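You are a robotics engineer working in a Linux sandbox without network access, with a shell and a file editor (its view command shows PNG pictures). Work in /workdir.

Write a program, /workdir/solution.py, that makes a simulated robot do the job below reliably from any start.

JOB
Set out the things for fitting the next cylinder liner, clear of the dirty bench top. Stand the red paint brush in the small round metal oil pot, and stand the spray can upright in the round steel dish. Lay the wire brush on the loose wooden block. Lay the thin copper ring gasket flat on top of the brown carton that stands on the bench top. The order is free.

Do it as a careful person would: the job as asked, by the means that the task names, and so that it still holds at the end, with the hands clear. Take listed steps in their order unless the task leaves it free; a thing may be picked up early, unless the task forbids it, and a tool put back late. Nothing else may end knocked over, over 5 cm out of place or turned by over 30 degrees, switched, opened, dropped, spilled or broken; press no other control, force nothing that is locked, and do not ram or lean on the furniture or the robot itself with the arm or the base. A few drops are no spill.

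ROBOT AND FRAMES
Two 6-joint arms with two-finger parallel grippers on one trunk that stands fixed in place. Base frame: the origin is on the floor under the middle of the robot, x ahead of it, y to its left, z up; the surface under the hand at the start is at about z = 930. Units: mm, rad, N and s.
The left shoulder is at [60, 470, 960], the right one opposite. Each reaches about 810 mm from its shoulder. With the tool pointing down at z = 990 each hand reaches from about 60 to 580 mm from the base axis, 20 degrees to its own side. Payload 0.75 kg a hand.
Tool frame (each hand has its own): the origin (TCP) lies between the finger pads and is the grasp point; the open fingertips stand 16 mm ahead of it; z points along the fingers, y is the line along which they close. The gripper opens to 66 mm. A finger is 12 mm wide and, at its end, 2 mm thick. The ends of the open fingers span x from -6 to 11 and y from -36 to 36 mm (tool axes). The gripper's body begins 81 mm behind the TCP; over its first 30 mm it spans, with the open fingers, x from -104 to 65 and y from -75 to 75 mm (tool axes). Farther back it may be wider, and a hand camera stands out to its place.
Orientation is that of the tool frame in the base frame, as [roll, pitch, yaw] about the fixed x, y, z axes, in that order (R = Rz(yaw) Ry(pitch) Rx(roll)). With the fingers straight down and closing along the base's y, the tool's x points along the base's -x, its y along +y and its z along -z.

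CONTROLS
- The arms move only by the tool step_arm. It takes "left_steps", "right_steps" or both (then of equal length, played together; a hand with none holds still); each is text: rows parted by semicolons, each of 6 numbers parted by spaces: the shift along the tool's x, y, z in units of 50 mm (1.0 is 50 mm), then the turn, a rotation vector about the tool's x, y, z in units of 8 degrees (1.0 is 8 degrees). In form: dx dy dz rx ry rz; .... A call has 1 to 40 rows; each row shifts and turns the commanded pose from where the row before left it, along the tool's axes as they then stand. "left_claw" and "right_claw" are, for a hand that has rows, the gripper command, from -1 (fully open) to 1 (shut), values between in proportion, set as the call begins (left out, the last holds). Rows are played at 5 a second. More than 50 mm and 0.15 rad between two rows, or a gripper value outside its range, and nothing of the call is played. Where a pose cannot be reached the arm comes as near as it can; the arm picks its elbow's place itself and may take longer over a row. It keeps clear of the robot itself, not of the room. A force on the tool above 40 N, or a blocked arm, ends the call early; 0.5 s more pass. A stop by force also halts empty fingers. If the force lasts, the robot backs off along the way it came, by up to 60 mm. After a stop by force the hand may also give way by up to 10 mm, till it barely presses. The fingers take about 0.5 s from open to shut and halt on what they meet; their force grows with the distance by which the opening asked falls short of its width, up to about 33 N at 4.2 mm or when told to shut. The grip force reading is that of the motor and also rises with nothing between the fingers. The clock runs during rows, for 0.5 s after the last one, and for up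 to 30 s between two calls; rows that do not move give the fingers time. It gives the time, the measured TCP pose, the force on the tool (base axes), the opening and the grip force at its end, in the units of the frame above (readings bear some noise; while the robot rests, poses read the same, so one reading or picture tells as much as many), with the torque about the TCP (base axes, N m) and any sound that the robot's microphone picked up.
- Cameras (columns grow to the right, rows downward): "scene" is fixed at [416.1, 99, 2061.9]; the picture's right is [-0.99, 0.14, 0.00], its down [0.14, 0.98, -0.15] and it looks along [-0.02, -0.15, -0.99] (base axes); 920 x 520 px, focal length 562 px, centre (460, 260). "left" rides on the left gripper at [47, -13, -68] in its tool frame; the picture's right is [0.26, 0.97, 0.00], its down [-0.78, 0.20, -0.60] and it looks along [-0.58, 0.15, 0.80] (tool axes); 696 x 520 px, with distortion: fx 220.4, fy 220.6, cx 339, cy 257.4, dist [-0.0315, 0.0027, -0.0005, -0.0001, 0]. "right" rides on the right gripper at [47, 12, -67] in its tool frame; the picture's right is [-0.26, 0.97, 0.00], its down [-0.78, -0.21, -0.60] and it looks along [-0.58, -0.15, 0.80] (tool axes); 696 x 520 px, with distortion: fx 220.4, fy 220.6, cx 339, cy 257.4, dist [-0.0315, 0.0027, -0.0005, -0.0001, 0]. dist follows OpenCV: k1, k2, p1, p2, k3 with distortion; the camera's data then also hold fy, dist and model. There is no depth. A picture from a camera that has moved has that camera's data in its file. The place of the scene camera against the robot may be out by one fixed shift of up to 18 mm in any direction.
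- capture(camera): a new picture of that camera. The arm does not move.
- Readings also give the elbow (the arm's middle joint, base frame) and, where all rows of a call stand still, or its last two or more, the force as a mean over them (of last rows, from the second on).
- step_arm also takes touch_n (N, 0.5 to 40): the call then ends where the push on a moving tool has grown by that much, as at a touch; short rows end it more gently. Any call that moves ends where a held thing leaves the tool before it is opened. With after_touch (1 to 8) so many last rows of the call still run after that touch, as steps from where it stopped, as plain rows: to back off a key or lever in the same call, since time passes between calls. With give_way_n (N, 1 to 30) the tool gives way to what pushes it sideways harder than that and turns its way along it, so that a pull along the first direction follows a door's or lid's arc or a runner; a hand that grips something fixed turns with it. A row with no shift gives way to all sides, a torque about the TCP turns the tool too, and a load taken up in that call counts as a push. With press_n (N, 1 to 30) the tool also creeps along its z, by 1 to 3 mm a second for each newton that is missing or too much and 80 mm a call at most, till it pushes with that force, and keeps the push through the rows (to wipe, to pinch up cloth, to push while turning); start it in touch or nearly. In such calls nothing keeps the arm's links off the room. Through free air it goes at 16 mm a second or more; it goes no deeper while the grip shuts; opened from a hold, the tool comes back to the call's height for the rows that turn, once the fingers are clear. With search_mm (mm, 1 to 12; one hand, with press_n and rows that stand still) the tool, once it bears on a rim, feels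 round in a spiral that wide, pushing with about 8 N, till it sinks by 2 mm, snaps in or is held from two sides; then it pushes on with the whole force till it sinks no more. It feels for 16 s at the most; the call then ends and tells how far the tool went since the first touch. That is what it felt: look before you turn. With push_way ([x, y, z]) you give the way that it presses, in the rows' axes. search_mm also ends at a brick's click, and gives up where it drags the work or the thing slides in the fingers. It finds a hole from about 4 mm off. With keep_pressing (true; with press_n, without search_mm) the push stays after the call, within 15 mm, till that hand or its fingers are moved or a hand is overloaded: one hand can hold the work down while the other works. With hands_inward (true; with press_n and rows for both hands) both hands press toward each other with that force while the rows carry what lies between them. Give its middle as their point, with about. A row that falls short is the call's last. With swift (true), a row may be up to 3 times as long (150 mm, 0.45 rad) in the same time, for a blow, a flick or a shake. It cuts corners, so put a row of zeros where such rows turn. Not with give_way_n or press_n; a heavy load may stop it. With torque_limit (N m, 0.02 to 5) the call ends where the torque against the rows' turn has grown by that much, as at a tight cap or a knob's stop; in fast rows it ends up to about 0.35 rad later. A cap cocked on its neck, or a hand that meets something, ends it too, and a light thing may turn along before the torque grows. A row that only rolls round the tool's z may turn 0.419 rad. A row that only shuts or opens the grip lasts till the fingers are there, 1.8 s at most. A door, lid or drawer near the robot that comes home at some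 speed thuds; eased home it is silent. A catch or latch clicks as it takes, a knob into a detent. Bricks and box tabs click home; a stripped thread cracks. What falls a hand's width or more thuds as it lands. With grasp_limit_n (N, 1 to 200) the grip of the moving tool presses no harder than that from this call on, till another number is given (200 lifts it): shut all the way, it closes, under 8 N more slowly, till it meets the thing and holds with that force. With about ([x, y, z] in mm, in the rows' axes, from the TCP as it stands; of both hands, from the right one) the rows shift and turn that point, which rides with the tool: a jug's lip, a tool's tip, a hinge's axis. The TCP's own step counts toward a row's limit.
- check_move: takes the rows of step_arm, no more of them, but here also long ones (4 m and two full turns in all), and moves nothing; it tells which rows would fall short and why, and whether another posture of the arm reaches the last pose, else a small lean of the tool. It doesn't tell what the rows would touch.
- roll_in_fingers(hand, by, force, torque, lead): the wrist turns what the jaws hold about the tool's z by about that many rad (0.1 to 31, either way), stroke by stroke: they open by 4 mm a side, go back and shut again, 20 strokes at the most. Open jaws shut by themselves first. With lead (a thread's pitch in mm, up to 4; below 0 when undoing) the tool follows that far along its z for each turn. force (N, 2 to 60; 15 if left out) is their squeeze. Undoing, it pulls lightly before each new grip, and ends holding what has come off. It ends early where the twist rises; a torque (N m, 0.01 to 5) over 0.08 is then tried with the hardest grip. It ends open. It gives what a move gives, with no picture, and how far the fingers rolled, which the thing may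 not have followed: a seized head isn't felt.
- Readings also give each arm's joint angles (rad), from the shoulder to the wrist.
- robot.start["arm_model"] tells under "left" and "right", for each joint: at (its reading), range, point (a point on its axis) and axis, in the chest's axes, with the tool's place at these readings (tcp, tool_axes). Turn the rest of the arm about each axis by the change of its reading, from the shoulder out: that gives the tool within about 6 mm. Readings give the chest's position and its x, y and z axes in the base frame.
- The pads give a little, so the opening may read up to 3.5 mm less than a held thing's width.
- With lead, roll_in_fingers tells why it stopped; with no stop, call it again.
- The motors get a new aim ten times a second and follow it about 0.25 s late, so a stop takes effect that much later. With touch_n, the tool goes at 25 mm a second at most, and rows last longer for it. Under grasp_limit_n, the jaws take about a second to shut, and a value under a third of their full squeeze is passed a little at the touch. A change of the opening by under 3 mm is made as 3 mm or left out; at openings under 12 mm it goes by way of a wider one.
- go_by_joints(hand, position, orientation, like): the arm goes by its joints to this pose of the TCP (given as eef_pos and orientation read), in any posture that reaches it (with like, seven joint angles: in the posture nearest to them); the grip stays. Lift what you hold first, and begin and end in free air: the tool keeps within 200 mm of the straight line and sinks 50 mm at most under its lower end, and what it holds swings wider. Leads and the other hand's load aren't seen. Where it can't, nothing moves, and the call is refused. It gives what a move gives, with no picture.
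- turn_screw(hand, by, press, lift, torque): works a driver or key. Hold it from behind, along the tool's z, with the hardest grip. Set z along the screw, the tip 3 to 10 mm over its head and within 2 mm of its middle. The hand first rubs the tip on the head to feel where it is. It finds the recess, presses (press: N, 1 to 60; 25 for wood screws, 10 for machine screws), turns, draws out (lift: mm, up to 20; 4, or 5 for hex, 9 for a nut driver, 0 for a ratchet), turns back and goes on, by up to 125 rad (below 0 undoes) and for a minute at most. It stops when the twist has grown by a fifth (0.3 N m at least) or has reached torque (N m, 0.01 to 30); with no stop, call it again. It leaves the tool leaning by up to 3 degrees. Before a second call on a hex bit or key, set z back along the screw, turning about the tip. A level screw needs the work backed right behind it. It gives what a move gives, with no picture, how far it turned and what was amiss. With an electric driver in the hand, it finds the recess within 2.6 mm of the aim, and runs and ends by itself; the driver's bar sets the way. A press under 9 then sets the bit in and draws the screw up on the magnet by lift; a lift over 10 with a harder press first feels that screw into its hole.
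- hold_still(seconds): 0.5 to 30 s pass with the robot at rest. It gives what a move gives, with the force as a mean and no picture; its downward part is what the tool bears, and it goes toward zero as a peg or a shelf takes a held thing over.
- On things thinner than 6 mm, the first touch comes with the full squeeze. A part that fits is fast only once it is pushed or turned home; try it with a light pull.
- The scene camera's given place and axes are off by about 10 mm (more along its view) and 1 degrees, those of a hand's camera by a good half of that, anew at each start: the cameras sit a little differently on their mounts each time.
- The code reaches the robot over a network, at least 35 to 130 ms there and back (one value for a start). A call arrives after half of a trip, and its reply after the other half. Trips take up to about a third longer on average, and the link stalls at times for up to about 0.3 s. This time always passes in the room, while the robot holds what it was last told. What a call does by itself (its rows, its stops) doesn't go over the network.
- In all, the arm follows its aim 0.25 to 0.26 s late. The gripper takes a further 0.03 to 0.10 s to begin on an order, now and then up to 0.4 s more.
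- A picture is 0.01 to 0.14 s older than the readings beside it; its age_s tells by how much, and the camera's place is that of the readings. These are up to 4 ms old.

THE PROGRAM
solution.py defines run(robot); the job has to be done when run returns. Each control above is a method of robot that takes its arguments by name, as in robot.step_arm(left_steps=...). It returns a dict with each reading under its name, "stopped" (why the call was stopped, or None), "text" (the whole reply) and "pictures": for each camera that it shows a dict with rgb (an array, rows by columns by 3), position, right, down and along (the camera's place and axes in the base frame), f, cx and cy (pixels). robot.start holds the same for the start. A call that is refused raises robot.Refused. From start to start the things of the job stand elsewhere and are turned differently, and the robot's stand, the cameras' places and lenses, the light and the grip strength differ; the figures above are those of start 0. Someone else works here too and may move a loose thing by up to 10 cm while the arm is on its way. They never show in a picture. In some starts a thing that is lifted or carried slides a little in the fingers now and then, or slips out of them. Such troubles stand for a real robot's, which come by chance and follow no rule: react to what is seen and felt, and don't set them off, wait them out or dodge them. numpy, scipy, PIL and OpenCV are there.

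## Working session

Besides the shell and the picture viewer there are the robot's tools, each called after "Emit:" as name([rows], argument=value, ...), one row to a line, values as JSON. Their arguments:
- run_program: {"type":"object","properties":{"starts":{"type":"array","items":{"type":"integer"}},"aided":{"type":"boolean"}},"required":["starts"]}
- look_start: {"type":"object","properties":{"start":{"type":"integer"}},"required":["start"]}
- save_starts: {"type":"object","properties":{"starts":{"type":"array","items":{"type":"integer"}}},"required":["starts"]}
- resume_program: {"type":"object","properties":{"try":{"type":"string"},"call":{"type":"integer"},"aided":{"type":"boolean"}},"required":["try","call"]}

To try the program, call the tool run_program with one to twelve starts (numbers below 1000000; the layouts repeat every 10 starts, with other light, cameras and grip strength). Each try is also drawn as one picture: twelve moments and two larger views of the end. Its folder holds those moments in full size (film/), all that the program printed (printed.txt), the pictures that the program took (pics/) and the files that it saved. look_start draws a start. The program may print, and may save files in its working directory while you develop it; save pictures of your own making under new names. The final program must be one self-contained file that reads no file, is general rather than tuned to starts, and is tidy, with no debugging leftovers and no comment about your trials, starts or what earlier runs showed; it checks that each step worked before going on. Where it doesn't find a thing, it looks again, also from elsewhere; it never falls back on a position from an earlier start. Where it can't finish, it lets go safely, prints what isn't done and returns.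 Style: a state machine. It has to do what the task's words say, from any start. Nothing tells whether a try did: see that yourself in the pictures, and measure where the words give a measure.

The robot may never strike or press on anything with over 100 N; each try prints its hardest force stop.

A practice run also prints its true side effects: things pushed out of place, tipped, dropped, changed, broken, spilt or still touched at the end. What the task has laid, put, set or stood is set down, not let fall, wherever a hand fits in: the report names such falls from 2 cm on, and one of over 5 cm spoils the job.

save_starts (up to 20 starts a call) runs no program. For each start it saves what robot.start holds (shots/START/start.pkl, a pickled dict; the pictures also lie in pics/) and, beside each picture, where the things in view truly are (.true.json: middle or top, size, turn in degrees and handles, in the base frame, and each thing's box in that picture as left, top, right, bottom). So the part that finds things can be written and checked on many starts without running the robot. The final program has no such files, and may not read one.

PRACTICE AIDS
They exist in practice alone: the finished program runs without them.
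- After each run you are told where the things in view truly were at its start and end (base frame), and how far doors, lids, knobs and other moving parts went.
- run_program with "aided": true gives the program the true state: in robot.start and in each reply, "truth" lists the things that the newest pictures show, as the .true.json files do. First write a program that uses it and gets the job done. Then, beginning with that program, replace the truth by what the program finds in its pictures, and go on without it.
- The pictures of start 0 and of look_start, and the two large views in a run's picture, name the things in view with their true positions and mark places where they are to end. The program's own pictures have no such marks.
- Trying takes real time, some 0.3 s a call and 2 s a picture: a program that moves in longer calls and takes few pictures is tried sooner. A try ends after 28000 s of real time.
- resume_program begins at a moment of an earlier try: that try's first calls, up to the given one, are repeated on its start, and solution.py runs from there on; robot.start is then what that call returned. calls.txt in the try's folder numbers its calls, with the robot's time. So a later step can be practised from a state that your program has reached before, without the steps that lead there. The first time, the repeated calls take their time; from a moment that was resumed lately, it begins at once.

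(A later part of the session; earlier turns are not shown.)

```bash
cd /workdir && cat src/30_calibration.py src/40_world.py
```

```text
# --------------------------------------------------------------------------
# Calibration: the specks of the bench top tie the hand cameras to the scene camera
# --------------------------------------------------------------------------

class Calibration:
    """Estimates the scene camera's pose and each arm's joint offsets and camera mount."""

    SCENE_SPREAD = np.array([12, 12, 15, 0.02, 0.02, 0.02])
    ARM_SPREAD = np.array([0.02, 0.015, 0.015, 0.03, 0.03, 0.04, 6, 6, 6, 0.008, 0.008, 0.008])
    WIDE, NARROW = np.array([25, 25, 15, 0.06, 0.06, 0.06]), np.array([5, 5, 5, 0.015, 0.015, 0.015])

    def __init__(self, robot, arms):
        self.arms, self.given = arms, View(robot.start["pictures"]["scene"]).pose
        self.spread = np.r_[self.SCENE_SPREAD, np.tile(self.ARM_SPREAD, len(arms))]
        self.values = np.zeros(len(self.spread))
        self.sightings = []
        self.grid = Grid((120, -800), (960, 800), 1.5)
        self.chart_view = self.chart = None

    def scene_pose(self, values=None):
        values = self.values if values is None else values
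        return self.given @ from_vector(values[:6])

    def draw_chart(self, view):
        """Take a scene picture as the chart of the bench's specks."""
        self.chart_view = view.at(self.scene_pose())
        self.chart = self.specks(self.chart_view, 0.6)[0]

    def specks(self, view, blur):
        """The bench's fine dark marks as seen from above, and where they can be made out."""
        pixels = self.grid.pixels(view, BENCH)
        grey = np.log(view.rgb.astype(np.float32).mean(2) + 8)
        down, across = np.gradient(pixels, axis=0), np.gradient(pixels, axis=1)
        area = np.abs(down[..., 0] * across[..., 1] - down[..., 1] * across[..., 0])
        detail = area / (np.sqrt((down ** 2).sum(-1) + (across ** 2).sum(-1)) + 1e-6)
        near = np.clip((np.sqrt(area) - 1.5) / 2, 0, 1)
        flat = ((1 - near) * sample(grey, pixels, cv2.INTER_CUBIC)
                + near * sample(cv2.GaussianBlur(grey, (0, 0), 1.5), pixels))
        flat = cv2.GaussianBlur(flat, (0, 0), blur)
        ground = cv2.medianBlur(np.clip((flat - 2) * 70, 0, 255).astype(np.uint8), 9) / np.float32(70) + 2
        slope = np.hypot(cv2.Sobel(ground, -1, 1, 0), cv2.Sobel(ground, -1, 0, 1)) / 8
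        unfit = (slope > 0.05) | (ground < np.log(34)) | ~view.holds(pixels, 3) | (detail < 0.2)
        fit = cv2.dilate(unfit.astype(np.uint8), np.ones((7, 7), np.uint8)) == 0
        marks = np.clip(flat - cv2.GaussianBlur(ground, (0, 0), 0.7), -0.15, 0.05)
        return (marks * fit).astype(np.float32), fit

    def match(self, view, half, reach, stride):
        """For patches of a hand picture: their place on the bench, that on the chart, and a score."""
        marks, fit = self.specks(view, 1.0)
        size, border = 2 * half + 1, reach + half
        chart = cv2.copyMakeBorder(self.chart, border, border, border, border, cv2.BORDER_CONSTANT)
        energy = cv2.boxFilter(chart * chart, -1, (size, size), normalize=False) + 5e-5 * size * size
        cover = cv2.boxFilter(fit.astype(np.float32), -1, (size, size))
        span = np.arange(-half, half + 1)
        found = []
        for row, column in itertools.product(range(half, marks.shape[0] - half, stride),
                                             range(half, marks.shape[1] - half, stride)):
            if cover[row, column] < 0.6:
                continue
            patch = marks[row - half:row + half + 1, column - half:column + half + 1]
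            patch = patch - patch.mean()
            weight = patch * patch + 1e-12
            window = np.s_[row:row + 2 * border + 1, column:column + 2 * border + 1]
            score = cv2.matchTemplate(chart[window], patch, cv2.TM_CCORR)
            score /= np.sqrt(energy[window][half:-half, half:-half] * weight.sum())
            _, best, _, (x, y) = cv2.minMaxLoc(score)
            if best > 0.33 and 0 < x < 2 * reach and 0 < y < 2 * reach:
                here = self.grid.place(column + weight.sum(0) @ span / weight.sum(),
                                       row + weight.sum(1) @ span / weight.sum())
                move = np.array([x + vertex(*score[y, x - 1:x + 2]), y + vertex(*score[y - 1:y + 2, x])])
                found.append(np.r_[here, here + (move - reach) * self.grid.cell, best])
        return np.array(found).reshape(-1, 5)

    @staticmethod
    def agreeing(view, found, spread, tolerance):
        """The matches that one small move of the camera explains."""
        rays = on_plane(found[:, :2], BENCH) - view.position
        moves = np.concatenate([np.tile(np.eye(3), (len(rays), 1, 1)),
                                np.stack([np.cross(axis, rays) for axis in np.eye(3)], -1)], -1)
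        moves = (moves[:, :2] - rays[:, :2, None] / rays[:, 2:, None] * moves[:, 2:]) * spread
        slant = np.linalg.norm(rays, axis=1) / -rays[:, 2]
        allowed = tolerance * np.maximum(1, slant / 1.6) ** 1.5
        moves, gaps = moves / allowed[:, None, None], (found[:, 2:4] - found[:, :2]) / allowed[:, None]
        odds = found[:, 4] ** 4
        picks = np.random.default_rng(0).choice(len(found), (1500, 3), p=odds / odds.sum())
        a, b = 3 * moves[picks].reshape(-1, 6, 6), 3 * gaps[picks].reshape(-1, 6, 1)
        trials = np.linalg.solve(a.transpose(0, 2, 1) @ a + np.eye(6), a.transpose(0, 2, 1) @ b)[..., 0]
        misses = ((np.einsum("mij,nj->nmi", moves, trials) - gaps) ** 2).sum(-1)
        support = np.clip(1 - misses, 0, 1) @ found[:, 4] - 0.1 * (trials ** 2).sum(1)
        return found[misses[support.argmax()] < 1]

    def register(self, view, rough):
        """Pixels of a hand picture and the scene pixels of the same specks, or None."""
        spread = self.WIDE if rough else self.NARROW
        passes = [(20, 60 if rough else 20, 12, 5.0), (16, 8, 10, 2.5), (12, 4, 10, 1.5)]
        start = view.pose
        for half, reach, stride, tolerance in passes:
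            found = self.match(view, half, reach, stride)
            if len(found) >= 12:
                found = self.agreeing(view, found, spread, tolerance)
            if len(found) < 12:
                return None
            pixels, places = view.project(on_plane(found[:, :2], BENCH)), on_plane(found[:, 2:4], BENCH)
            noise = self.noise(view, places)

            def misfit(x):
                return np.r_[((view.at(start @ from_vector(x * spread)).project(places) - pixels) / noise).ravel(), x]

            guess = to_vector(inverse(start) @ view.pose) / spread
            view = view.at(start @ from_vector(least_squares(misfit, guess, loss="soft_l1").x * spread))
        if len(found) < 30 or np.median(found[:, 4]) < 0.5:
            return None
        chosen = np.linspace(0, len(found) - 1, 30).astype(int)
        return pixels[chosen], self.chart_view.project(places[chosen]), noise[chosen]

    @staticmethod
    def noise(view, places):
        """The expected error of a match in pixels."""
        return np.hypot(0.7, 0.7 * view.focal[0] / np.linalg.norm(places - view.position, axis=1))[:, None]

    def count(self, arm):
        return sum(sighting[0] is arm for sighting in self.sightings)

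    def add(self, arm, view):
        """Use a picture that the resting arm has just taken; tells whether it was of use."""
        pairs = self.register(view, self.count(arm) < 2)
        if pairs is None:
            return False
        self.sightings.append((arm, arm.read_joints(), view) + pairs)
        self.adjust()
        return True

    def adjust(self):
        def misfit(scaled):
            values = scaled * self.spread
            scene = self.chart_view.at(self.scene_pose(values))
            rows = [scaled]
            for arm, joints, view, pixels, scene_pixels, noise in self.sightings:
                own = values[6:].reshape(-1, 12)[self.arms.index(arm)]
                seen = view.at(arm.camera_pose(joints, own[:6], own[6:])).project(scene.hit(scene_pixels, BENCH))
                rows.append(((seen - pixels) / (2 * noise)).ravel())
            return np.concatenate(rows)

        def softened(squares):
            """Pixel misses count less as they grow; the priors stay quadratic."""
            root = np.sqrt(1 + squares)
            loss = np.stack([2 * (root - 1), 1 / root, -0.5 / root ** 3])
            priors = len(self.spread)
            loss[:, :priors] = squares[:priors], np.ones(priors), np.zeros(priors)
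            return loss

        self.values = least_squares(misfit, self.values / self.spread, loss=softened, ftol=1e-4).x * self.spread
        for arm, own in zip(self.arms, self.values[6:].reshape(-1, 12)):
            arm.offsets, arm.mount = own[:6], own[6:]
        self.draw_chart(self.chart_view)


# --------------------------------------------------------------------------
# The things and the room they leave
# --------------------------------------------------------------------------

class Solid(NamedTuple):
    """An upright box with rounded corners in a thing's frame; a cylinder is all corner."""

    middle: float
    half_length: float
    half_width: float
    corner: float
    bottom: float
    top: float

    def distance(self, points):
        x = np.abs(points[..., 0] - self.middle) - self.half_length + self.corner
        y = np.abs(points[..., 1]) - self.half_width + self.corner
        side = np.hypot(np.maximum(x, 0), np.maximum(y, 0)) + np.minimum(np.maximum(x, y), 0) - self.corner
        end = np.maximum(self.bottom - points[..., 2], points[..., 2] - self.top)
        return np.hypot(np.maximum(side, 0), np.maximum(end, 0)) + np.minimum(np.maximum(side, end), 0)

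    def hull(self):
        """Points round the solid's bottom and top."""
        if self.corner:
            flat = circle(self.corner, max(8, int(self.corner / 3)))
        else:
            flat = [(x, y) for x in np.linspace(-self.half_length, self.half_length, int(self.half_length / 8))
                    for y in (-self.half_width, self.half_width)]
        return np.array([(self.middle + x, y, z) for x, y in flat for z in (self.bottom, self.top)])


def circle(radius, count):
    angles = np.linspace(0, 2 * np.pi, count, endpoint=False)
    return radius * np.stack([np.cos(angles), np.sin(angles)], -1)


def cylinder(radius, bottom, top):
    return Solid(0, radius, radius, radius, bottom, top)


class Thing:
    """Its frame lies in the middle of its underside, with x along it, from a handle to a head."""

    def __init__(self, name, *solids):
        self.name, self.solids = name, solids
        self.hull = np.concatenate([solid.hull() for solid in solids])
        self.height = self.hull[:, 2].max()

    def moved(self, first, second):
        """How far the outline at one pose reaches out of the thing at another."""
        local = apply(inverse(first) @ second, self.hull)
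        return np.min([solid.distance(local) for solid in self.solids], 0).max()

    def lowest(self, poses):
        return apply(poses, self.hull)[..., 2].min(-1)


PAINT_BRUSH = Thing("paint brush", Solid(-44, 44, 12, 0, 0, 13), Solid(44, 44, 20.5, 0, 0, 13))
POT = Thing("oil pot", cylinder(44, 0, 60))
CAN = Thing("spray can", cylinder(32.5, 0, 155), cylinder(19, 155, 200), cylinder(24, 200, 214))
DISH = Thing("steel dish", cylinder(75, 0, 42))
WIRE_BRUSH = Thing("wire brush", Solid(-70, 63, 11.5, 0, 26, 40), Solid(63, 70, 15, 0, 0, 40))
BLOCK = Thing("wooden block", Solid(0, 117.5, 25, 0, 0, 40))
RING = Thing("copper ring", cylinder(96, 0, 2))
CARTON = Thing("carton", Solid(0, 95, 95, 0, 0, 70))
THINGS = [CARTON, BLOCK, POT, DISH, CAN, WIRE_BRUSH, RING, PAINT_BRUSH]
FLOORS = {POT: 4.0, DISH: 14.0, BLOCK: 40.0, CARTON: 70.0}
SUPPORTS = {CAN: {DISH: 14.0}, WIRE_BRUSH: {BLOCK: 40.0}, RING: {CARTON: 70.0}, PAINT_BRUSH: {CARTON: 70.0, POT: 60.0}}
BRUSH_FOOT = shift(-88, 0, -6.5)


def in_pot(world, side, offset, lean):
    """A frame on the pot's floor, offset to one side; its x points down, and what stands on it leans to that side."""
    floor = shift(*world.poses[POT][:3, 3] + FLOORS[POT] * UP)
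    return floor @ turn_z(side) @ shift(offset) @ turn_y(np.pi / 2 + lean)


class World:
    """Where the things and the bench's front edge were last seen."""

    def __init__(self):
        self.poses = {}
        self.edge, self.clutter = -np.inf, None

    def support(self, thing, places):
        """The height on which a thing would rest with its middle over these places."""
        heights = np.full(len(places), BENCH)
        for other in self.poses.keys() & SUPPORTS.get(thing, {}).keys():
            local = apply(inverse(self.poses[other]), on_plane(places, BENCH + 1))
            heights[other.solids[0].distance(local) < 0] = BENCH + SUPPORTS[thing][other]
        return heights

    def let_go(self, thing, pose):
        """Note where a thing was let go; one that was nearly level comes to lie so."""
        if pose[2, 2] > 0.95:
            pose = shift(*pose[:2, 3], self.support(thing, pose[None, :2, 3])[0]) @ turn_z(bearing(pose[:, 0]))
        self.poses[thing] = pose

    def has_room(self, thing, poses):
        """Which poses keep a thing that is to be set out from cutting through those that are to take one."""
        if thing in FLOORS:
            return np.ones(len(poses), bool)
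        skip = [other for other in THINGS if other not in FLOORS or (thing, other) == (CAN, DISH)]
        return self.distance(apply(poses, LOOKS[thing].edges[::5, :3]), skip).min(1) > -10

    def distance(self, points, skip=()):
        """How far the points are from the bench and the things, less those to skip."""
        ahead, above = self.edge - points[..., 0], points[..., 2] - BENCH
        gaps = np.hypot(np.maximum(ahead, 0), np.maximum(above, 0)) + np.minimum(np.maximum(ahead, above), 0)
        if BENCH in skip:
            gaps = np.full_like(gaps, np.inf)
        for thing, pose in self.poses.items():
            if thing not in skip:
                local = (points - pose[:3, 3]) @ pose[:3, :3]
                for solid in thing.solids:
                    gaps = np.minimum(gaps, solid.distance(local))
        return gaps

    def crowding(self, centres, radii):
        """For each ball on a path, from 0 to 1, how far it gets into sight lines that end on unknown things."""
        view, gaps = self.clutter
        scale = np.linalg.norm(centres - view.position, axis=-1) / view.focal[0]
        room = nearest(gaps, view.project(centres)) * scale - radii
        return (ramp(room, 20, -20) * ramp(centres[..., 2] - radii - BENCH, 240, 170)).max(0)

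    def strain(self, arm, path, opening, near=(), load=None, margin=0.0):
        """What a path costs for its nearness to things and joint limits; infinite where it is blocked.

        The fingers and the load, a thing with its pose in the tool frame, may touch what is near."""
        path = np.atleast_2d(path)
        slack = arm.slack(path)
        if slack < 0 or np.abs(np.diff(path, axis=0)).max(initial=0) > 0.2:
            return np.inf
        carried = (load[0],) if load else ()
        centres, radii = arm.balls(path)
        points = np.r_[finger_points(opening), apply(load[1], load[0].hull)] if load else finger_points(opening)
        points = apply(arm.forward(path), points)
        rooms = np.array([200 * slack, (self.distance(centres, carried) - radii).min() - margin,
                          self.distance(points, near + carried).min() - margin])
        if rooms.min() < 0:
            return np.inf
        crowding = 2 * self.crowding(centres, radii).sum() + 8 * self.crowding(points, 0).mean()
        return 10 * (ramp(rooms, AMPLE, 0) ** 2).sum() + 10 * arm.stretch(path) ** 2 + crowding

    def route(self, arm, start, end, opening, load=None, margin=0.0):
        """The cost and the path of a swing from joints to joints, arched as high as need be."""
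        best = np.inf, None
        for first, last in sorted(itertools.product(range(5), repeat=2), key=sum):
            arch = 0.3 * (first + last)
            if arch >= best[0]:
                break
            path = arm.swing(start, start + first * arm.LEAN_BACK, end + last * arm.LEAN_BACK, end)
            cost = arch + self.strain(arm, path, opening, load=load, margin=margin)
            if cost < best[0]:
                best = cost, path
        return best

    def reach(self, arm, end, opening, margin=0.0):
        """The cost and the path of an empty hand's way to some joints; it swings far only while drawn in."""
        start = arm.goal
        if abs(end[0] - start[0]) < 0.9 and apart(arm.forward(start), arm.forward(end), 0) < 350:
            return self.route(arm, start, end, opening, margin=margin)
        stops = [arm.drawn_in(np.clip(joints[0] * arm.outward, -1.2, 1.2) * arm.outward) for joints in (start, end)]
        (first, out), (last, back) = (self.route(arm, *pair, opening, margin=margin)
                                      for pair in ((start, stops[0]), (stops[1], end)))
        return (first + last, np.r_[out, arm.swing(*stops), back]) if first + last < np.inf else (np.inf, None)
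```

```bash
cd /workdir && cat src/60_errands.py src/80_machine.py
```

```text
# --------------------------------------------------------------------------
# Errands: the ways to grip each thing and to set it down
# --------------------------------------------------------------------------

PAD = shift(3, 0, 2)
BOTH_WAYS = (0.0, np.pi)


def grip_at(point, heading, tilt, roll=0.0):
    """The tool pose that has the middle of its pads at a point."""
    return tool_pose(point, heading, tilt, roll) @ inverse(PAD)


def kept_above(height, tool):
    """The tool pose, raised where its fingers would reach below a height."""
    return shift(z=max(height - apply(tool, finger_points(0))[:, 2].min(), 0)) @ tool


def likest(options, tool):
    """Of pairs of cost and tool pose, the pose that is nearest to another."""
    return min((pose for _, pose in options), key=lambda pose: apart(pose, tool))


@dataclass
class Plan:
    """One of an errand's grasps or goals, and the path that leads to the place before it."""

    cost: float = np.inf
    arm: Arm = None
    tool: np.ndarray = None
    path: np.ndarray = None


class Errand:
    """Grip a thing, carry it and set it down. Grasps and goals are tool poses, each with a cost."""

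    thing = target = None
    tries, needed = 6, True         # how often it is begun, and whether the job is undone without it
    opening = parting = Arm.OPEN    # of the fingers on their way in, and on their way out
    widths = None                   # the openings at which the fingers hold the thing
    hold = axis = None              # the point that they centre, and the thing's axis that they set straight
    play = None                     # how a lifted thing may shift and turn in them
    firm = 4.0                      # the shift below which it is taken not to have slid at all
    standoff = 70.0                 # how far behind the grasp the hand stops to look
    rises = (0,)                    # of the load above its goal
    halts = (10,)                   # the heights above it at which the hand is set right on its way down
    level = True                    # whether the load goes straight to its goal
    landing = (-2,)                 # and those that it then creeps through, to a little beyond the goal
    weight = 0.0                    # of the load, in N
    brushes = ()                    # what the load may touch on its way

    def __init__(self, world):
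        self.world = world

    @property
    def pose(self):
        return self.world.poses[self.thing]

    def grasps(self):
        raise NotImplementedError

    def goals(self, tool, grip):
        raise NotImplementedError

    def poised(self, goal, grip, height):
        """The tool pose at some height on the way down to a goal."""
        return shift(z=height) @ goal

    def holds(self, arm):
        return not self.widths or self.widths[0] <= arm.opening <= self.widths[1]

    def seated(self, grip):
        """The thing's pose in the tool frame once the fingers have shut on it."""
        if self.hold is None:
            return grip
        hold, axis = apply(grip, self.hold)[0], grip[:3, self.axis]
        straightened = from_vector(np.r_[hold * [1, 0, 1], np.cross(axis, unit(axis * [1, 0, 1]))])
        return straightened @ shift(*-hold) @ grip

    def way_in(self, arm, tool):
        return arm.line(arm.solve(tool @ shift(z=-self.standoff)), tool)

    def plan_grasp(self, arms):
        """The cheapest grasp from which the thing can also be set down."""
        options = []
        for arm, (cost, tool) in itertools.product(arms, self.grasps()):
            if arm.slack(arm.solve(tool)) > 0:
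                near = (self.thing, BENCH) + self.brushes
                options.append((cost + self.world.strain(arm, self.way_in(arm, tool), self.opening, near), arm, tool))
        best = Plan()
        for cost, arm, tool in sorted(options, key=lambda option: option[0]):
            if cost >= best.cost:
                break
            way = self.way_in(arm, tool)
            cost += self.plan_carry(arm, way[-1], inverse(tool) @ self.pose, limit=best.cost - cost).cost
            if cost < best.cost:
                extra, path = self.world.reach(arm, way[0], self.opening)
                if cost + extra < best.cost:
                    best = Plan(cost + extra, arm, tool, path)
        return best

    def plan_carry(self, arm, joints, grip, goals=None, limit=np.inf):
        """The cheapest goal for the thing as it lies in the fingers."""
        world, tool, load = self.world, arm.forward(joints), (self.thing, grip)
        near, width = (self.thing, self.target, BENCH), np.mean(self.widths or self.opening)
        options = [(cost + world.strain(arm, self.way_in(arm, goal), self.parting, near), goal)
                   for cost, goal in goals or self.goals(tool, grip) if arm.slack(arm.solve(goal)) > 0]
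        best, inward = Plan(limit), unit((arm.shoulder - tool[:3, 3]) * [1, 1, 0])
        for cost, goal in sorted(options, key=lambda option: option[0]):
            climb = self.thing.lowest(goal @ grip) - self.thing.lowest(tool @ grip)
            for slope, rise in itertools.product((0, 0.8), self.rises):
                total = cost + 3 * slope + (rise - self.rises[0]) / 10
                if total >= best.cost:
                    continue
                lifted = shift(*max(climb + rise, 0) * (UP + slope * inward)) @ tool
                poised = self.poised(goal, grip, rise)
                lift, lower = arm.line(joints, lifted), arm.line(arm.solve(poised), goal)
                total += world.strain(arm, lift, width, near + self.brushes, load if slope else None)
                total += world.strain(arm, lower, width, near, load)
                if total >= best.cost:
                    continue
                if self.level:
                    stops = between(lifted @ grip, poised @ grip, np.linspace(0.2, 1, 5)) @ inverse(grip)
                    way = arm.line(lift[-1], *stops)
                    total += world.strain(arm, way, width, self.brushes, load)
                else:
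                    extra, way = world.route(arm, lift[-1], lower[0], width, load)
                    total += extra
                total += 0.5 * np.abs(lower[0] - joints).max()
                if total < best.cost:
                    best = Plan(total, arm, goal, np.r_[lift, way])
        return best if best.arm else Plan()


class StandCan(Errand):
    """The can is too wide for the fingers, so they take its collar from the side, below the button."""

    thing, target, widths, standoff, rises, weight = CAN, DISH, (28.0, 46.0), 80.0, (50, 65, 80), 3.0
    hold, axis, play, halts = (0, 0, 184.0), 2, (5, 1, 5, 0.02, 0.03, 0.02), (44, 10)

    def grasps(self):
        return [(3 * abs(tilt - 1.1) + (roll > 0), self.pose @ grip_at(self.hold, heading, tilt, roll))
                for heading in np.radians(range(0, 360, 15)) for tilt in (0.7, 0.9, 1.1, 1.3) for roll in BOTH_WAYS]

    def goals(self, tool, grip):
        floor = shift(*self.world.poses[DISH][:3, 3] + FLOORS[DISH] * UP)
        return [(0.0, floor @ turn_z(angle) @ inverse(grip)) for angle in np.radians(range(0, 360, 15))]


class RightCan(StandCan):
    """A can that has fallen over is raised by its collar about its base."""

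    target, tries, rises, halts, weight, brushes = None, 3, (6,), (6,), 1.5, (BENCH, DISH)

    def goals(self, tool, grip):
        x, y = (tool @ grip)[:2, 3]
        return [(np.hypot(*aside) / 20, shift(x + aside[0], y + aside[1], BENCH) @ turn_z(angle) @ inverse(grip))
                for aside in np.r_[[(0, 0)], circle(60, 6)] for angle in np.radians(range(0, 360, 30))]


class StandPaintBrush(Errand):
    """The brush is turned bristles down and pressed, nearly upright, against the pot's wall."""

    thing, target, widths, level, rises, opening, parting = PAINT_BRUSH, POT, (8.0, 28.0), False, (78,), 44.0, 40.0
    hold, axis, play, halts, landing = (-35.0, 0, 6.5), 0, (5, 1, 2, 0.01, 0.03, 0.02), (73, 14), (8, -2)
    FOOT, LEAN = 25.5, np.radians(4)

    def grasps(self):
        handle, floor = self.pose @ shift(*self.hold), self.thing.lowest(self.pose)
        return [(3 * abs(tilt - 0.3), kept_above(floor + 0.5, handle @ turn_x(face) @ grip_at((0, 0, 0), 0, tilt, roll)))
                for tilt in np.radians(range(-45, 46, 15)) for roll in BOTH_WAYS for face in BOTH_WAYS]

    def goals(self, tool, grip):
        return [(0.0, in_pot(self.world, side, self.FOOT, self.LEAN) @ turn_x(face) @ BRUSH_FOOT @ inverse(grip))
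                for side in np.radians(range(0, 360, 15)) for face in BOTH_WAYS]

    def poised(self, goal, grip, height):
        outward = unit(-(goal @ grip)[:2, 0])
        return shift(*outward * np.interp(height, (8, 14, 78), (5, -6, -16)), height) @ goal


class LayWireBrush(Errand):
    """The brush is held across its head, where it balances, and laid along the block as it lay."""

    thing, target, weight, rises = WIRE_BRUSH, BLOCK, 1.3, (25, 45, 60, 90)
    hold, axis, play, firm = (30.0, 0, 20.0), 0, (4, 1, 4, 0.02, 0.04, 0.02), 2.0

    def __init__(self, world):
        super().__init__(world)
        self.roll = turn_x(np.pi / 2 * np.round(np.arctan2(*self.pose[2, 1:3]) / (np.pi / 2)))
        width = np.ptp(apply(self.roll, self.thing.hull)[:, 1])
        self.widths, self.opening, self.parting = (width - 12, width + 6), width + 20, width + 10

    def grasps(self):
        (x, y, _), (_, _, back) = apply(self.pose, [self.hold, (self.hold[0], 0, 33)])
        heading, floor = bearing(self.pose[:, 0]), self.thing.lowest(self.pose)
        return [(2 * abs(tilt), kept_above(floor + 2, grip_at((x, y, back - 2), heading, tilt, roll)))
                for tilt in np.radians(range(-60, 61, 15)) for roll in BOTH_WAYS]

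    def goals(self, tool, grip):
        lying = shift(-15, -apply(self.roll, self.hold)[0, 1], BLOCK.height - self.thing.lowest(self.roll)) @ self.roll
        return [(abs(aside) / 3, self.world.poses[BLOCK] @ turn_z(way) @ shift(y=aside) @ lying @ inverse(grip))
                for way in BOTH_WAYS for aside in (0, -4, 4)]


class DrawRingOut(Errand):
    """The ring is too thin to lift off the bench, so it is first slid part way over the edge."""

    thing, widths, opening, parting, rises, landing = RING, (4.0, 14.0), 30.0, 30.0, (4,), (0,)
    halts, brushes = (), (BENCH, CARTON, BLOCK)
    BAND, OVERHANG = 91.0, 42.0

    def grasps(self):
        options = []
        for side in np.radians(range(0, 360, 20)):
            x, y, z = apply(self.pose, [self.BAND * np.cos(side), self.BAND * np.sin(side), 0])[0]
            outward = bearing([x, y] - self.pose[:2, 3])
            if z < BENCH + 4 and x > self.world.edge + 2:
                options += [(4 * abs(wrap(outward - np.pi)) + 3 * abs(tilt),
                             kept_above(BENCH - 2, grip_at((x, y, BENCH), outward + np.pi / 2, tilt, roll)))
                            for tilt in np.radians(range(-40, 41, 20)) for roll in BOTH_WAYS]
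        return options

    def goals(self, tool, grip):
        x, y, _ = (tool @ grip)[:3, 3]
        return [(abs(aside) / 10, shift(self.world.edge + 96 - self.OVERHANG - x, aside) @ tool)
                for aside in (0, -30, 30, -70, 70)]


class FlattenRing(DrawRingOut):
    """A ring that leans on something is hooked at its low side and drawn off it."""

    tries, widths, rises = 3, None, (0,)

    def goals(self, tool, grip):
        downhill = unit(self.pose[:2, 2] * np.sign(self.pose[2, 2]))
        ends = [(cost, shift(*way * downhill)) for cost, way in enumerate((90, 65, 40))]
        return [(cost, end @ tool) for cost, end in ends if (end @ self.pose)[0, 3] > self.world.edge + 70]


class LayRing(Errand):
    """The overhanging band is pinched by its faces; the fingers stay beside the carton as they lay it."""

    thing, target, widths, opening, parting = RING, CARTON, (-1.0, 5.0), 36.0, 52.0
    standoff, rises, landing, play, firm = 45.0, (30, 45), (0,), (3, 1, 3, 0.05, 0.06, 0.02), 0.0
    HOLD, PITCH = 97.5, np.radians(4)

    def grasps(self):
        middle = shift(*self.pose[:2, 3], BENCH + 1)
        return [(3 * abs(heading), middle @ turn_z(heading) @ grip_at((-self.HOLD, 0, 0), 0, np.pi / 2, roll))
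                for heading in np.radians(range(-30, 31, 10)) for roll in (np.pi / 2, -np.pi / 2)]

    def seated(self, grip):
        return shift(y=-grip[1, 3]) @ grip

    def goals(self, tool, grip):
        roll = np.pi / 2 * np.sign(tool[2, 1])
        return [(6 * abs(askew), self.world.poses[CARTON] @ turn_z(side + askew)
                 @ grip_at((-95 / np.cos(askew) - 19, 0, CARTON.height + 12), 0, np.pi / 2 - self.PITCH, roll))
                for side in np.radians(range(0, 360, 90)) for askew in np.radians(range(-30, 31, 10))]


class CentreRing(Errand):
    """From beside the carton, the fingertips push the ring's overhanging rim in till it is nearly flush."""

    thing, target, tries, needed, opening, parting = RING, CARTON, 3, False, 20.0, 20.0
    standoff, halts, landing, brushes = 45.0, (), (0,), (CARTON,)
    GAP = 3.0

    def __init__(self, world):
        super().__init__(world)
        sides = world.poses[CARTON] @ turn_z(np.radians([0, 90, 180, 270]))
        self.side = min(sides, key=lambda side: (inverse(side) @ self.pose)[0, 3])

    def reach(self, tool):
        """How far inward the fingertips stand, in the frame of the side."""
        return apply(inverse(self.side) @ tool, finger_points(self.opening)[[0, 4]])[:, 0].max()

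    def grasps(self):
        x, y, _ = (inverse(self.side) @ self.pose)[:3, 3]
        tools = [(2 * abs(tilt - 0.15) + 2 * abs(lean),
                  self.side @ shift(0, y, CARTON.height - 7) @ turn_x(lean) @ tool_pose((0, 0, 0), 0, tilt, roll) @ shift(z=-16))
                 for tilt in (-0.3, -0.1, 0.15, 0.4) for lean in (0, -0.25, 0.25) for roll in BOTH_WAYS]
        return [(cost, shift(*(x - 106 - self.reach(tool)) * self.side[:3, 0]) @ tool) for cost, tool in tools]

    def goals(self, tool, grip):
        return [(0.0, shift(*(-95 - self.GAP - self.reach(tool)) * self.side[:3, 0]) @ tool)]


def next_for_can(world, pose, dish):
    if pose[2, 2] < 0.9:
        return RightCan
    return StandCan if np.linalg.norm((pose - dish)[:2, 3]) > 40 else None


def next_for_wire_brush(world, pose, block):
    aside = apply(inverse(block) @ pose, LayWireBrush.hold)[0]
    return LayWireBrush if WIRE_BRUSH.lowest(pose) < BENCH + 25 or abs(aside[0]) > 95 or abs(aside[1]) > 20 else None


def next_for_ring(world, pose, carton):
    if RING.lowest(pose) > BENCH + 55:
        return CentreRing if np.abs((inverse(carton) @ pose)[:2, 3]).max() > 9 else None
    if pose[2, 2] < 0.97:
        return FlattenRing
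    return LayRing if world.edge + 96 - pose[0, 3] > 30 else DrawRingOut


def next_for_paint_brush(world, pose, pot):
    foot = (pose @ inverse(BRUSH_FOOT) - pot)[:3, 3]
    return StandPaintBrush if np.hypot(*foot[:2]) > 44 or foot[2] > 40 or pose[2, 0] > -0.4 else None


JOB = [(CAN, DISH, next_for_can), (WIRE_BRUSH, BLOCK, next_for_wire_brush),
       (RING, CARTON, next_for_ring), (PAINT_BRUSH, POT, next_for_paint_brush)]


# --------------------------------------------------------------------------
# The state machine
# --------------------------------------------------------------------------

class State(enum.Enum):
    (SURVEY, CALIBRATE, SEARCH, CHOOSE, APPROACH, GRASP, CARRY, SET_DOWN, RELEASE,
     RECOVER, PUT_BACK, FINISH, END) = range(13)


class Machine:
    """Each state is the method of its name, which gives the next state. A setback leads to RECOVER."""

    FAST, STEADY, SLOW, CREEP = 36.0, 18.0, 9.0, 3.0    # mm a row
    PATIENCE = 20                                       # setbacks after which no more is begun
    # Reach from the shoulder, height over the bench, and the hand's heading, tilt and roll in degrees.
    STANCES = [(340, 250, 0, 0, 0), (370, 165, 0, 0, 80), (390, 155, 0, 0, -80),
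               (440, 160, 35, 45, 0), (450, 165, -35, 45, 0), (420, 155, 0, 0, 0)]
    LOOKOUT = (420, 270, 0, 45, 0)

    def __init__(self, robot):
        self.robot = robot
        self.arms = [Arm(robot, "left"), Arm(robot, "right")]
        self.world, self.calibration = World(), Calibration(robot, self.arms)
        self.sight = Sight(robot, self.arms, self.calibration, self.world)
        self.tries = collections.Counter()
        self.errand = self.plan = self.arm = None
        self.source = self.grip = None      # the load's pose before it was taken, and in the tool frame

    def run(self, state=State.SURVEY):
        while state is not State.END:
            try:
                state = getattr(self, state.name.lower())()
            except (Setback, self.robot.Refused) as setback:
                print(f"Setback in {state.name}: {setback}")
                self.tries[State.RECOVER] += 1
                state = State.RECOVER if self.tries[State.RECOVER] < self.PATIENCE + 10 else State.FINISH

    # ---- moves and checks that the states share

    def move(self, pace, *poses):
        path = self.arm.line(self.arm.goal, *poses)
        if self.arm.slack(path) < -0.05:
            raise Setback(f"the {self.arm.side} hand cannot get there")
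        self.arm.follow(path, pace)

    def park(self, arm):
        """Bring an empty hand out of the scene camera's way."""
        parked = arm.drawn_in(1.15 * arm.outward)
        if np.abs(arm.goal - parked).max() > 0.05:
            path = self.world.reach(arm, parked, arm.opening)[1] if self.world.clutter else None
            if path is None:
                path = arm.swing(arm.goal, arm.goal + 2 * arm.LEAN_BACK, arm.drawn_in(arm.goal[0]), parked)
            arm.trims[:] = 0
            arm.follow(path, self.FAST, opening=max(arm.opening, 30))
        if not arm.synchronised:
            arm.synchronise()

    def visit(self, arm, stance, swings):
        """Take up a stance at the freest of some inward swings, if any is free."""
        reach, height, *angles = stance
        pose = tool_pose((reach, 0, BENCH + height - arm.shoulder[2]), *np.radians(angles))
        ends = [arm.solve(shift(*arm.shoulder) @ turn_z(-swing * arm.outward) @ pose) for swing in swings]
        _, path = min((self.world.reach(arm, end, arm.OPEN, margin=35) for end in ends),
                      key=lambda way: round(way[0], 0))
        if path is not None:
            arm.follow(path, self.FAST, opening=arm.OPEN)
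            arm.rest()
        return path is not None

    def uncalibrated(self):
        return [arm for arm in self.arms if self.calibration.count(arm) < 4]

    def errands(self):
        """The next errand for each thing that is not yet in its place."""
        poses = self.world.poses
        kinds = [next_for(self.world, poses[thing], poses[target]) for thing, target, next_for in JOB
                 if thing not in self.sight.missing and target not in self.sight.missing]
        return [kind(self.world) for kind in kinds if kind]

    def holding(self):
        """Whether the load is still in the fingers; notes how it lies there now."""
        errand, arm = self.errand, self.arm
        grip = self.grip if errand.holds(arm) else None
        if grip is not None and errand.play:
            grip = self.sight.in_hand(errand.thing, arm, grip, errand.play)
        if grip is not None and np.linalg.norm((grip @ inverse(self.grip))[:3, 3]) < errand.firm:
            grip = self.grip
        self.grip, self.world.poses[errand.thing] = grip, self.source if grip is None else arm.pose @ grip
        return grip is not None

    def check_hold(self):
        if not self.holding():
            raise Setback(f"the {self.errand.thing.name} has slipped out")

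    def withdraw(self):
        """Draw the hand back along its fingers, as far as the arm has room."""
        errand, arm = self.errand, self.arm
        for distance in errand.standoff * np.array([1, 0.6, 0.3]):
            path = arm.line(arm.goal, arm.forward(arm.goal) @ shift(z=-distance))
            centres, radii = arm.balls(path)
            rooms = (self.world.distance(centres) - radii).min(1)
            if arm.slack(path) > -0.05 and rooms.min() > min(rooms[0], 0) - 3:
                return arm.follow(path, self.SLOW)

    # ---- the states

    def survey(self):
        self.errand = None
        for arm in self.arms:
            self.park(arm)
        self.sight.survey()
        if any(self.tries[arm] < 3 for arm in self.uncalibrated()):
            return State.CALIBRATE
        return State.SEARCH if self.sight.missing and self.tries[State.SEARCH] < 4 else State.CHOOSE

    def calibrate(self):
        arm = min(self.uncalibrated(), key=self.tries.__getitem__)
        swings = np.roll([0.5, 0.7, 0.3, 0.9, 1.1, 0.1, -0.1], -2 * self.tries[arm])
        self.tries[arm] += 1
        for stance in self.STANCES:
            if self.visit(arm, stance, swings):
                self.calibration.add(arm, self.sight.capture(arm))
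        return State.SURVEY

    def search(self):
        """Look for what is missing with the hands' cameras, from several sides."""
        self.tries[State.SEARCH] += 1
        for arm in self.arms:
            for swing in (0.0, 0.5, 1.0):
                if self.sight.missing and self.visit(arm, self.LOOKOUT, [swing]):
                    self.sight.seek(arm)
            self.park(arm)
        return State.CHOOSE

    def choose(self):
        arms = [arm for arm in self.arms if self.calibration.count(arm) > 1]
        for errand in self.errands():
            if self.tries[type(errand)] < errand.tries and self.tries[State.RECOVER] < self.PATIENCE:
                self.plan = errand.plan_grasp(arms)
                if self.plan.arm:
                    self.tries[type(errand)] += 1
                    self.errand, self.arm = errand, self.plan.arm
                    return State.APPROACH
        return State.FINISH

    def approach(self):
        errand, arm = self.errand, self.arm
        arm.trims[:] = 0
        arm.follow(self.plan.path, self.FAST, opening=errand.opening)
        return State.GRASP if self.sight.watch(errand.thing, arm) < 12 else State.SURVEY

    def grasp(self):
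        errand, arm = self.errand, self.arm
        tool = likest(errand.grasps(), self.plan.tool)
        self.move(self.SLOW, tool @ shift(z=-22))
        arm.settle()
        if self.sight.watch(errand.thing, arm) > 7:
            self.withdraw()
            return State.SURVEY
        self.move(2 * self.CREEP, likest(errand.grasps(), tool))
        arm.settle(tries=2)
        if errand.widths:
            arm.rest(3, opening=0)
            if not errand.holds(arm):
                raise Setback(f"the fingers missed the {errand.thing.name}")
        self.source, self.grip = errand.pose, errand.seated(inverse(arm.pose) @ errand.pose)
        self.tries[State.CARRY] = 0
        return State.CARRY

    def carry(self):
        errand, arm = self.errand, self.arm
        self.tries[State.CARRY] += 1
        if self.tries[State.CARRY] > 4:
            return State.PUT_BACK
        if errand.target and self.sight.watch(errand.target, arm) == np.inf:
            return State.PUT_BACK
        self.plan, planned = errand.plan_carry(arm, arm.goal, self.grip), self.grip
        if not self.plan.arm:
            return State.PUT_BACK
        arm.burden = errand.weight
        arm.follow(self.plan.path, self.SLOW if errand.level else self.STEADY)
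        self.check_hold()
        moved = self.sight.watch(errand.target, arm) if errand.target and errand.widths else 0
        return State.SET_DOWN if max(moved, apart(planned, self.grip, 100)) < 15 else State.CARRY

    def set_down(self):
        errand, arm = self.errand, self.arm
        goal = likest(errand.goals(arm.pose, self.grip), self.plan.tool)
        for height in errand.halts:
            self.move(self.SLOW, errand.poised(goal, self.grip, height))
            arm.settle(2.0, tries=3)
        if errand.halts:
            self.check_hold()
            goal = likest(errand.goals(arm.pose, self.grip), goal)
        try:
            self.move(self.CREEP, *(errand.poised(goal, self.grip, height) for height in errand.landing))
        except Setback:
            if apart(arm.pose, goal, 0) > 8:
                raise
        self.world.let_go(errand.thing, goal @ self.grip)
        return State.RELEASE

    def release(self):
        self.grip, self.arm.burden = None, 0.0
        self.arm.rest(3, opening=self.errand.parting)
        self.withdraw()
        return State.SURVEY

    def recover(self):
        """Go on with a load that is still held; otherwise get the hand clear and look at everything anew."""
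        if self.grip is not None and self.errand.widths and self.holding():
            return State.CARRY
        if self.errand:
            errand, self.grip, self.arm.burden = self.errand, None, 0.0
            with contextlib.suppress(Setback):
                self.arm.rest(3, opening=errand.opening)
                self.withdraw()
        return State.SURVEY

    def put_back(self):
        """Set the load down where it was taken from, or else on what lies under it."""
        errand, arm = self.errand, self.arm
        plan = errand.plan_carry(arm, arm.goal, self.grip, [(0.0, self.source @ inverse(self.grip))])
        goal = arm.forward(arm.goal)
        goal = shift(z=errand.thing.lowest(self.source) - errand.thing.lowest(goal @ self.grip)) @ goal
        if plan.arm and self.tries[State.CARRY] < 7:
            arm.follow(plan.path, self.SLOW)
            goal = plan.tool
        with contextlib.suppress(Setback):
            self.move(self.CREEP, goal)
        self.world.let_go(errand.thing, arm.pose @ self.grip)
        return State.RELEASE

    def finish(self):
        undone = {errand.thing for errand in self.errands() if errand.needed}
        for thing, target, _ in JOB:
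            if thing in self.sight.missing or target in self.sight.missing:
                print(f"Not done: the {thing.name} or the {target.name} was not found.")
            elif thing in undone:
                print(f"Not done: the {thing.name} is not in its place at the {target.name}.")
        return State.END


def run(robot):
    Machine(robot).run()
```

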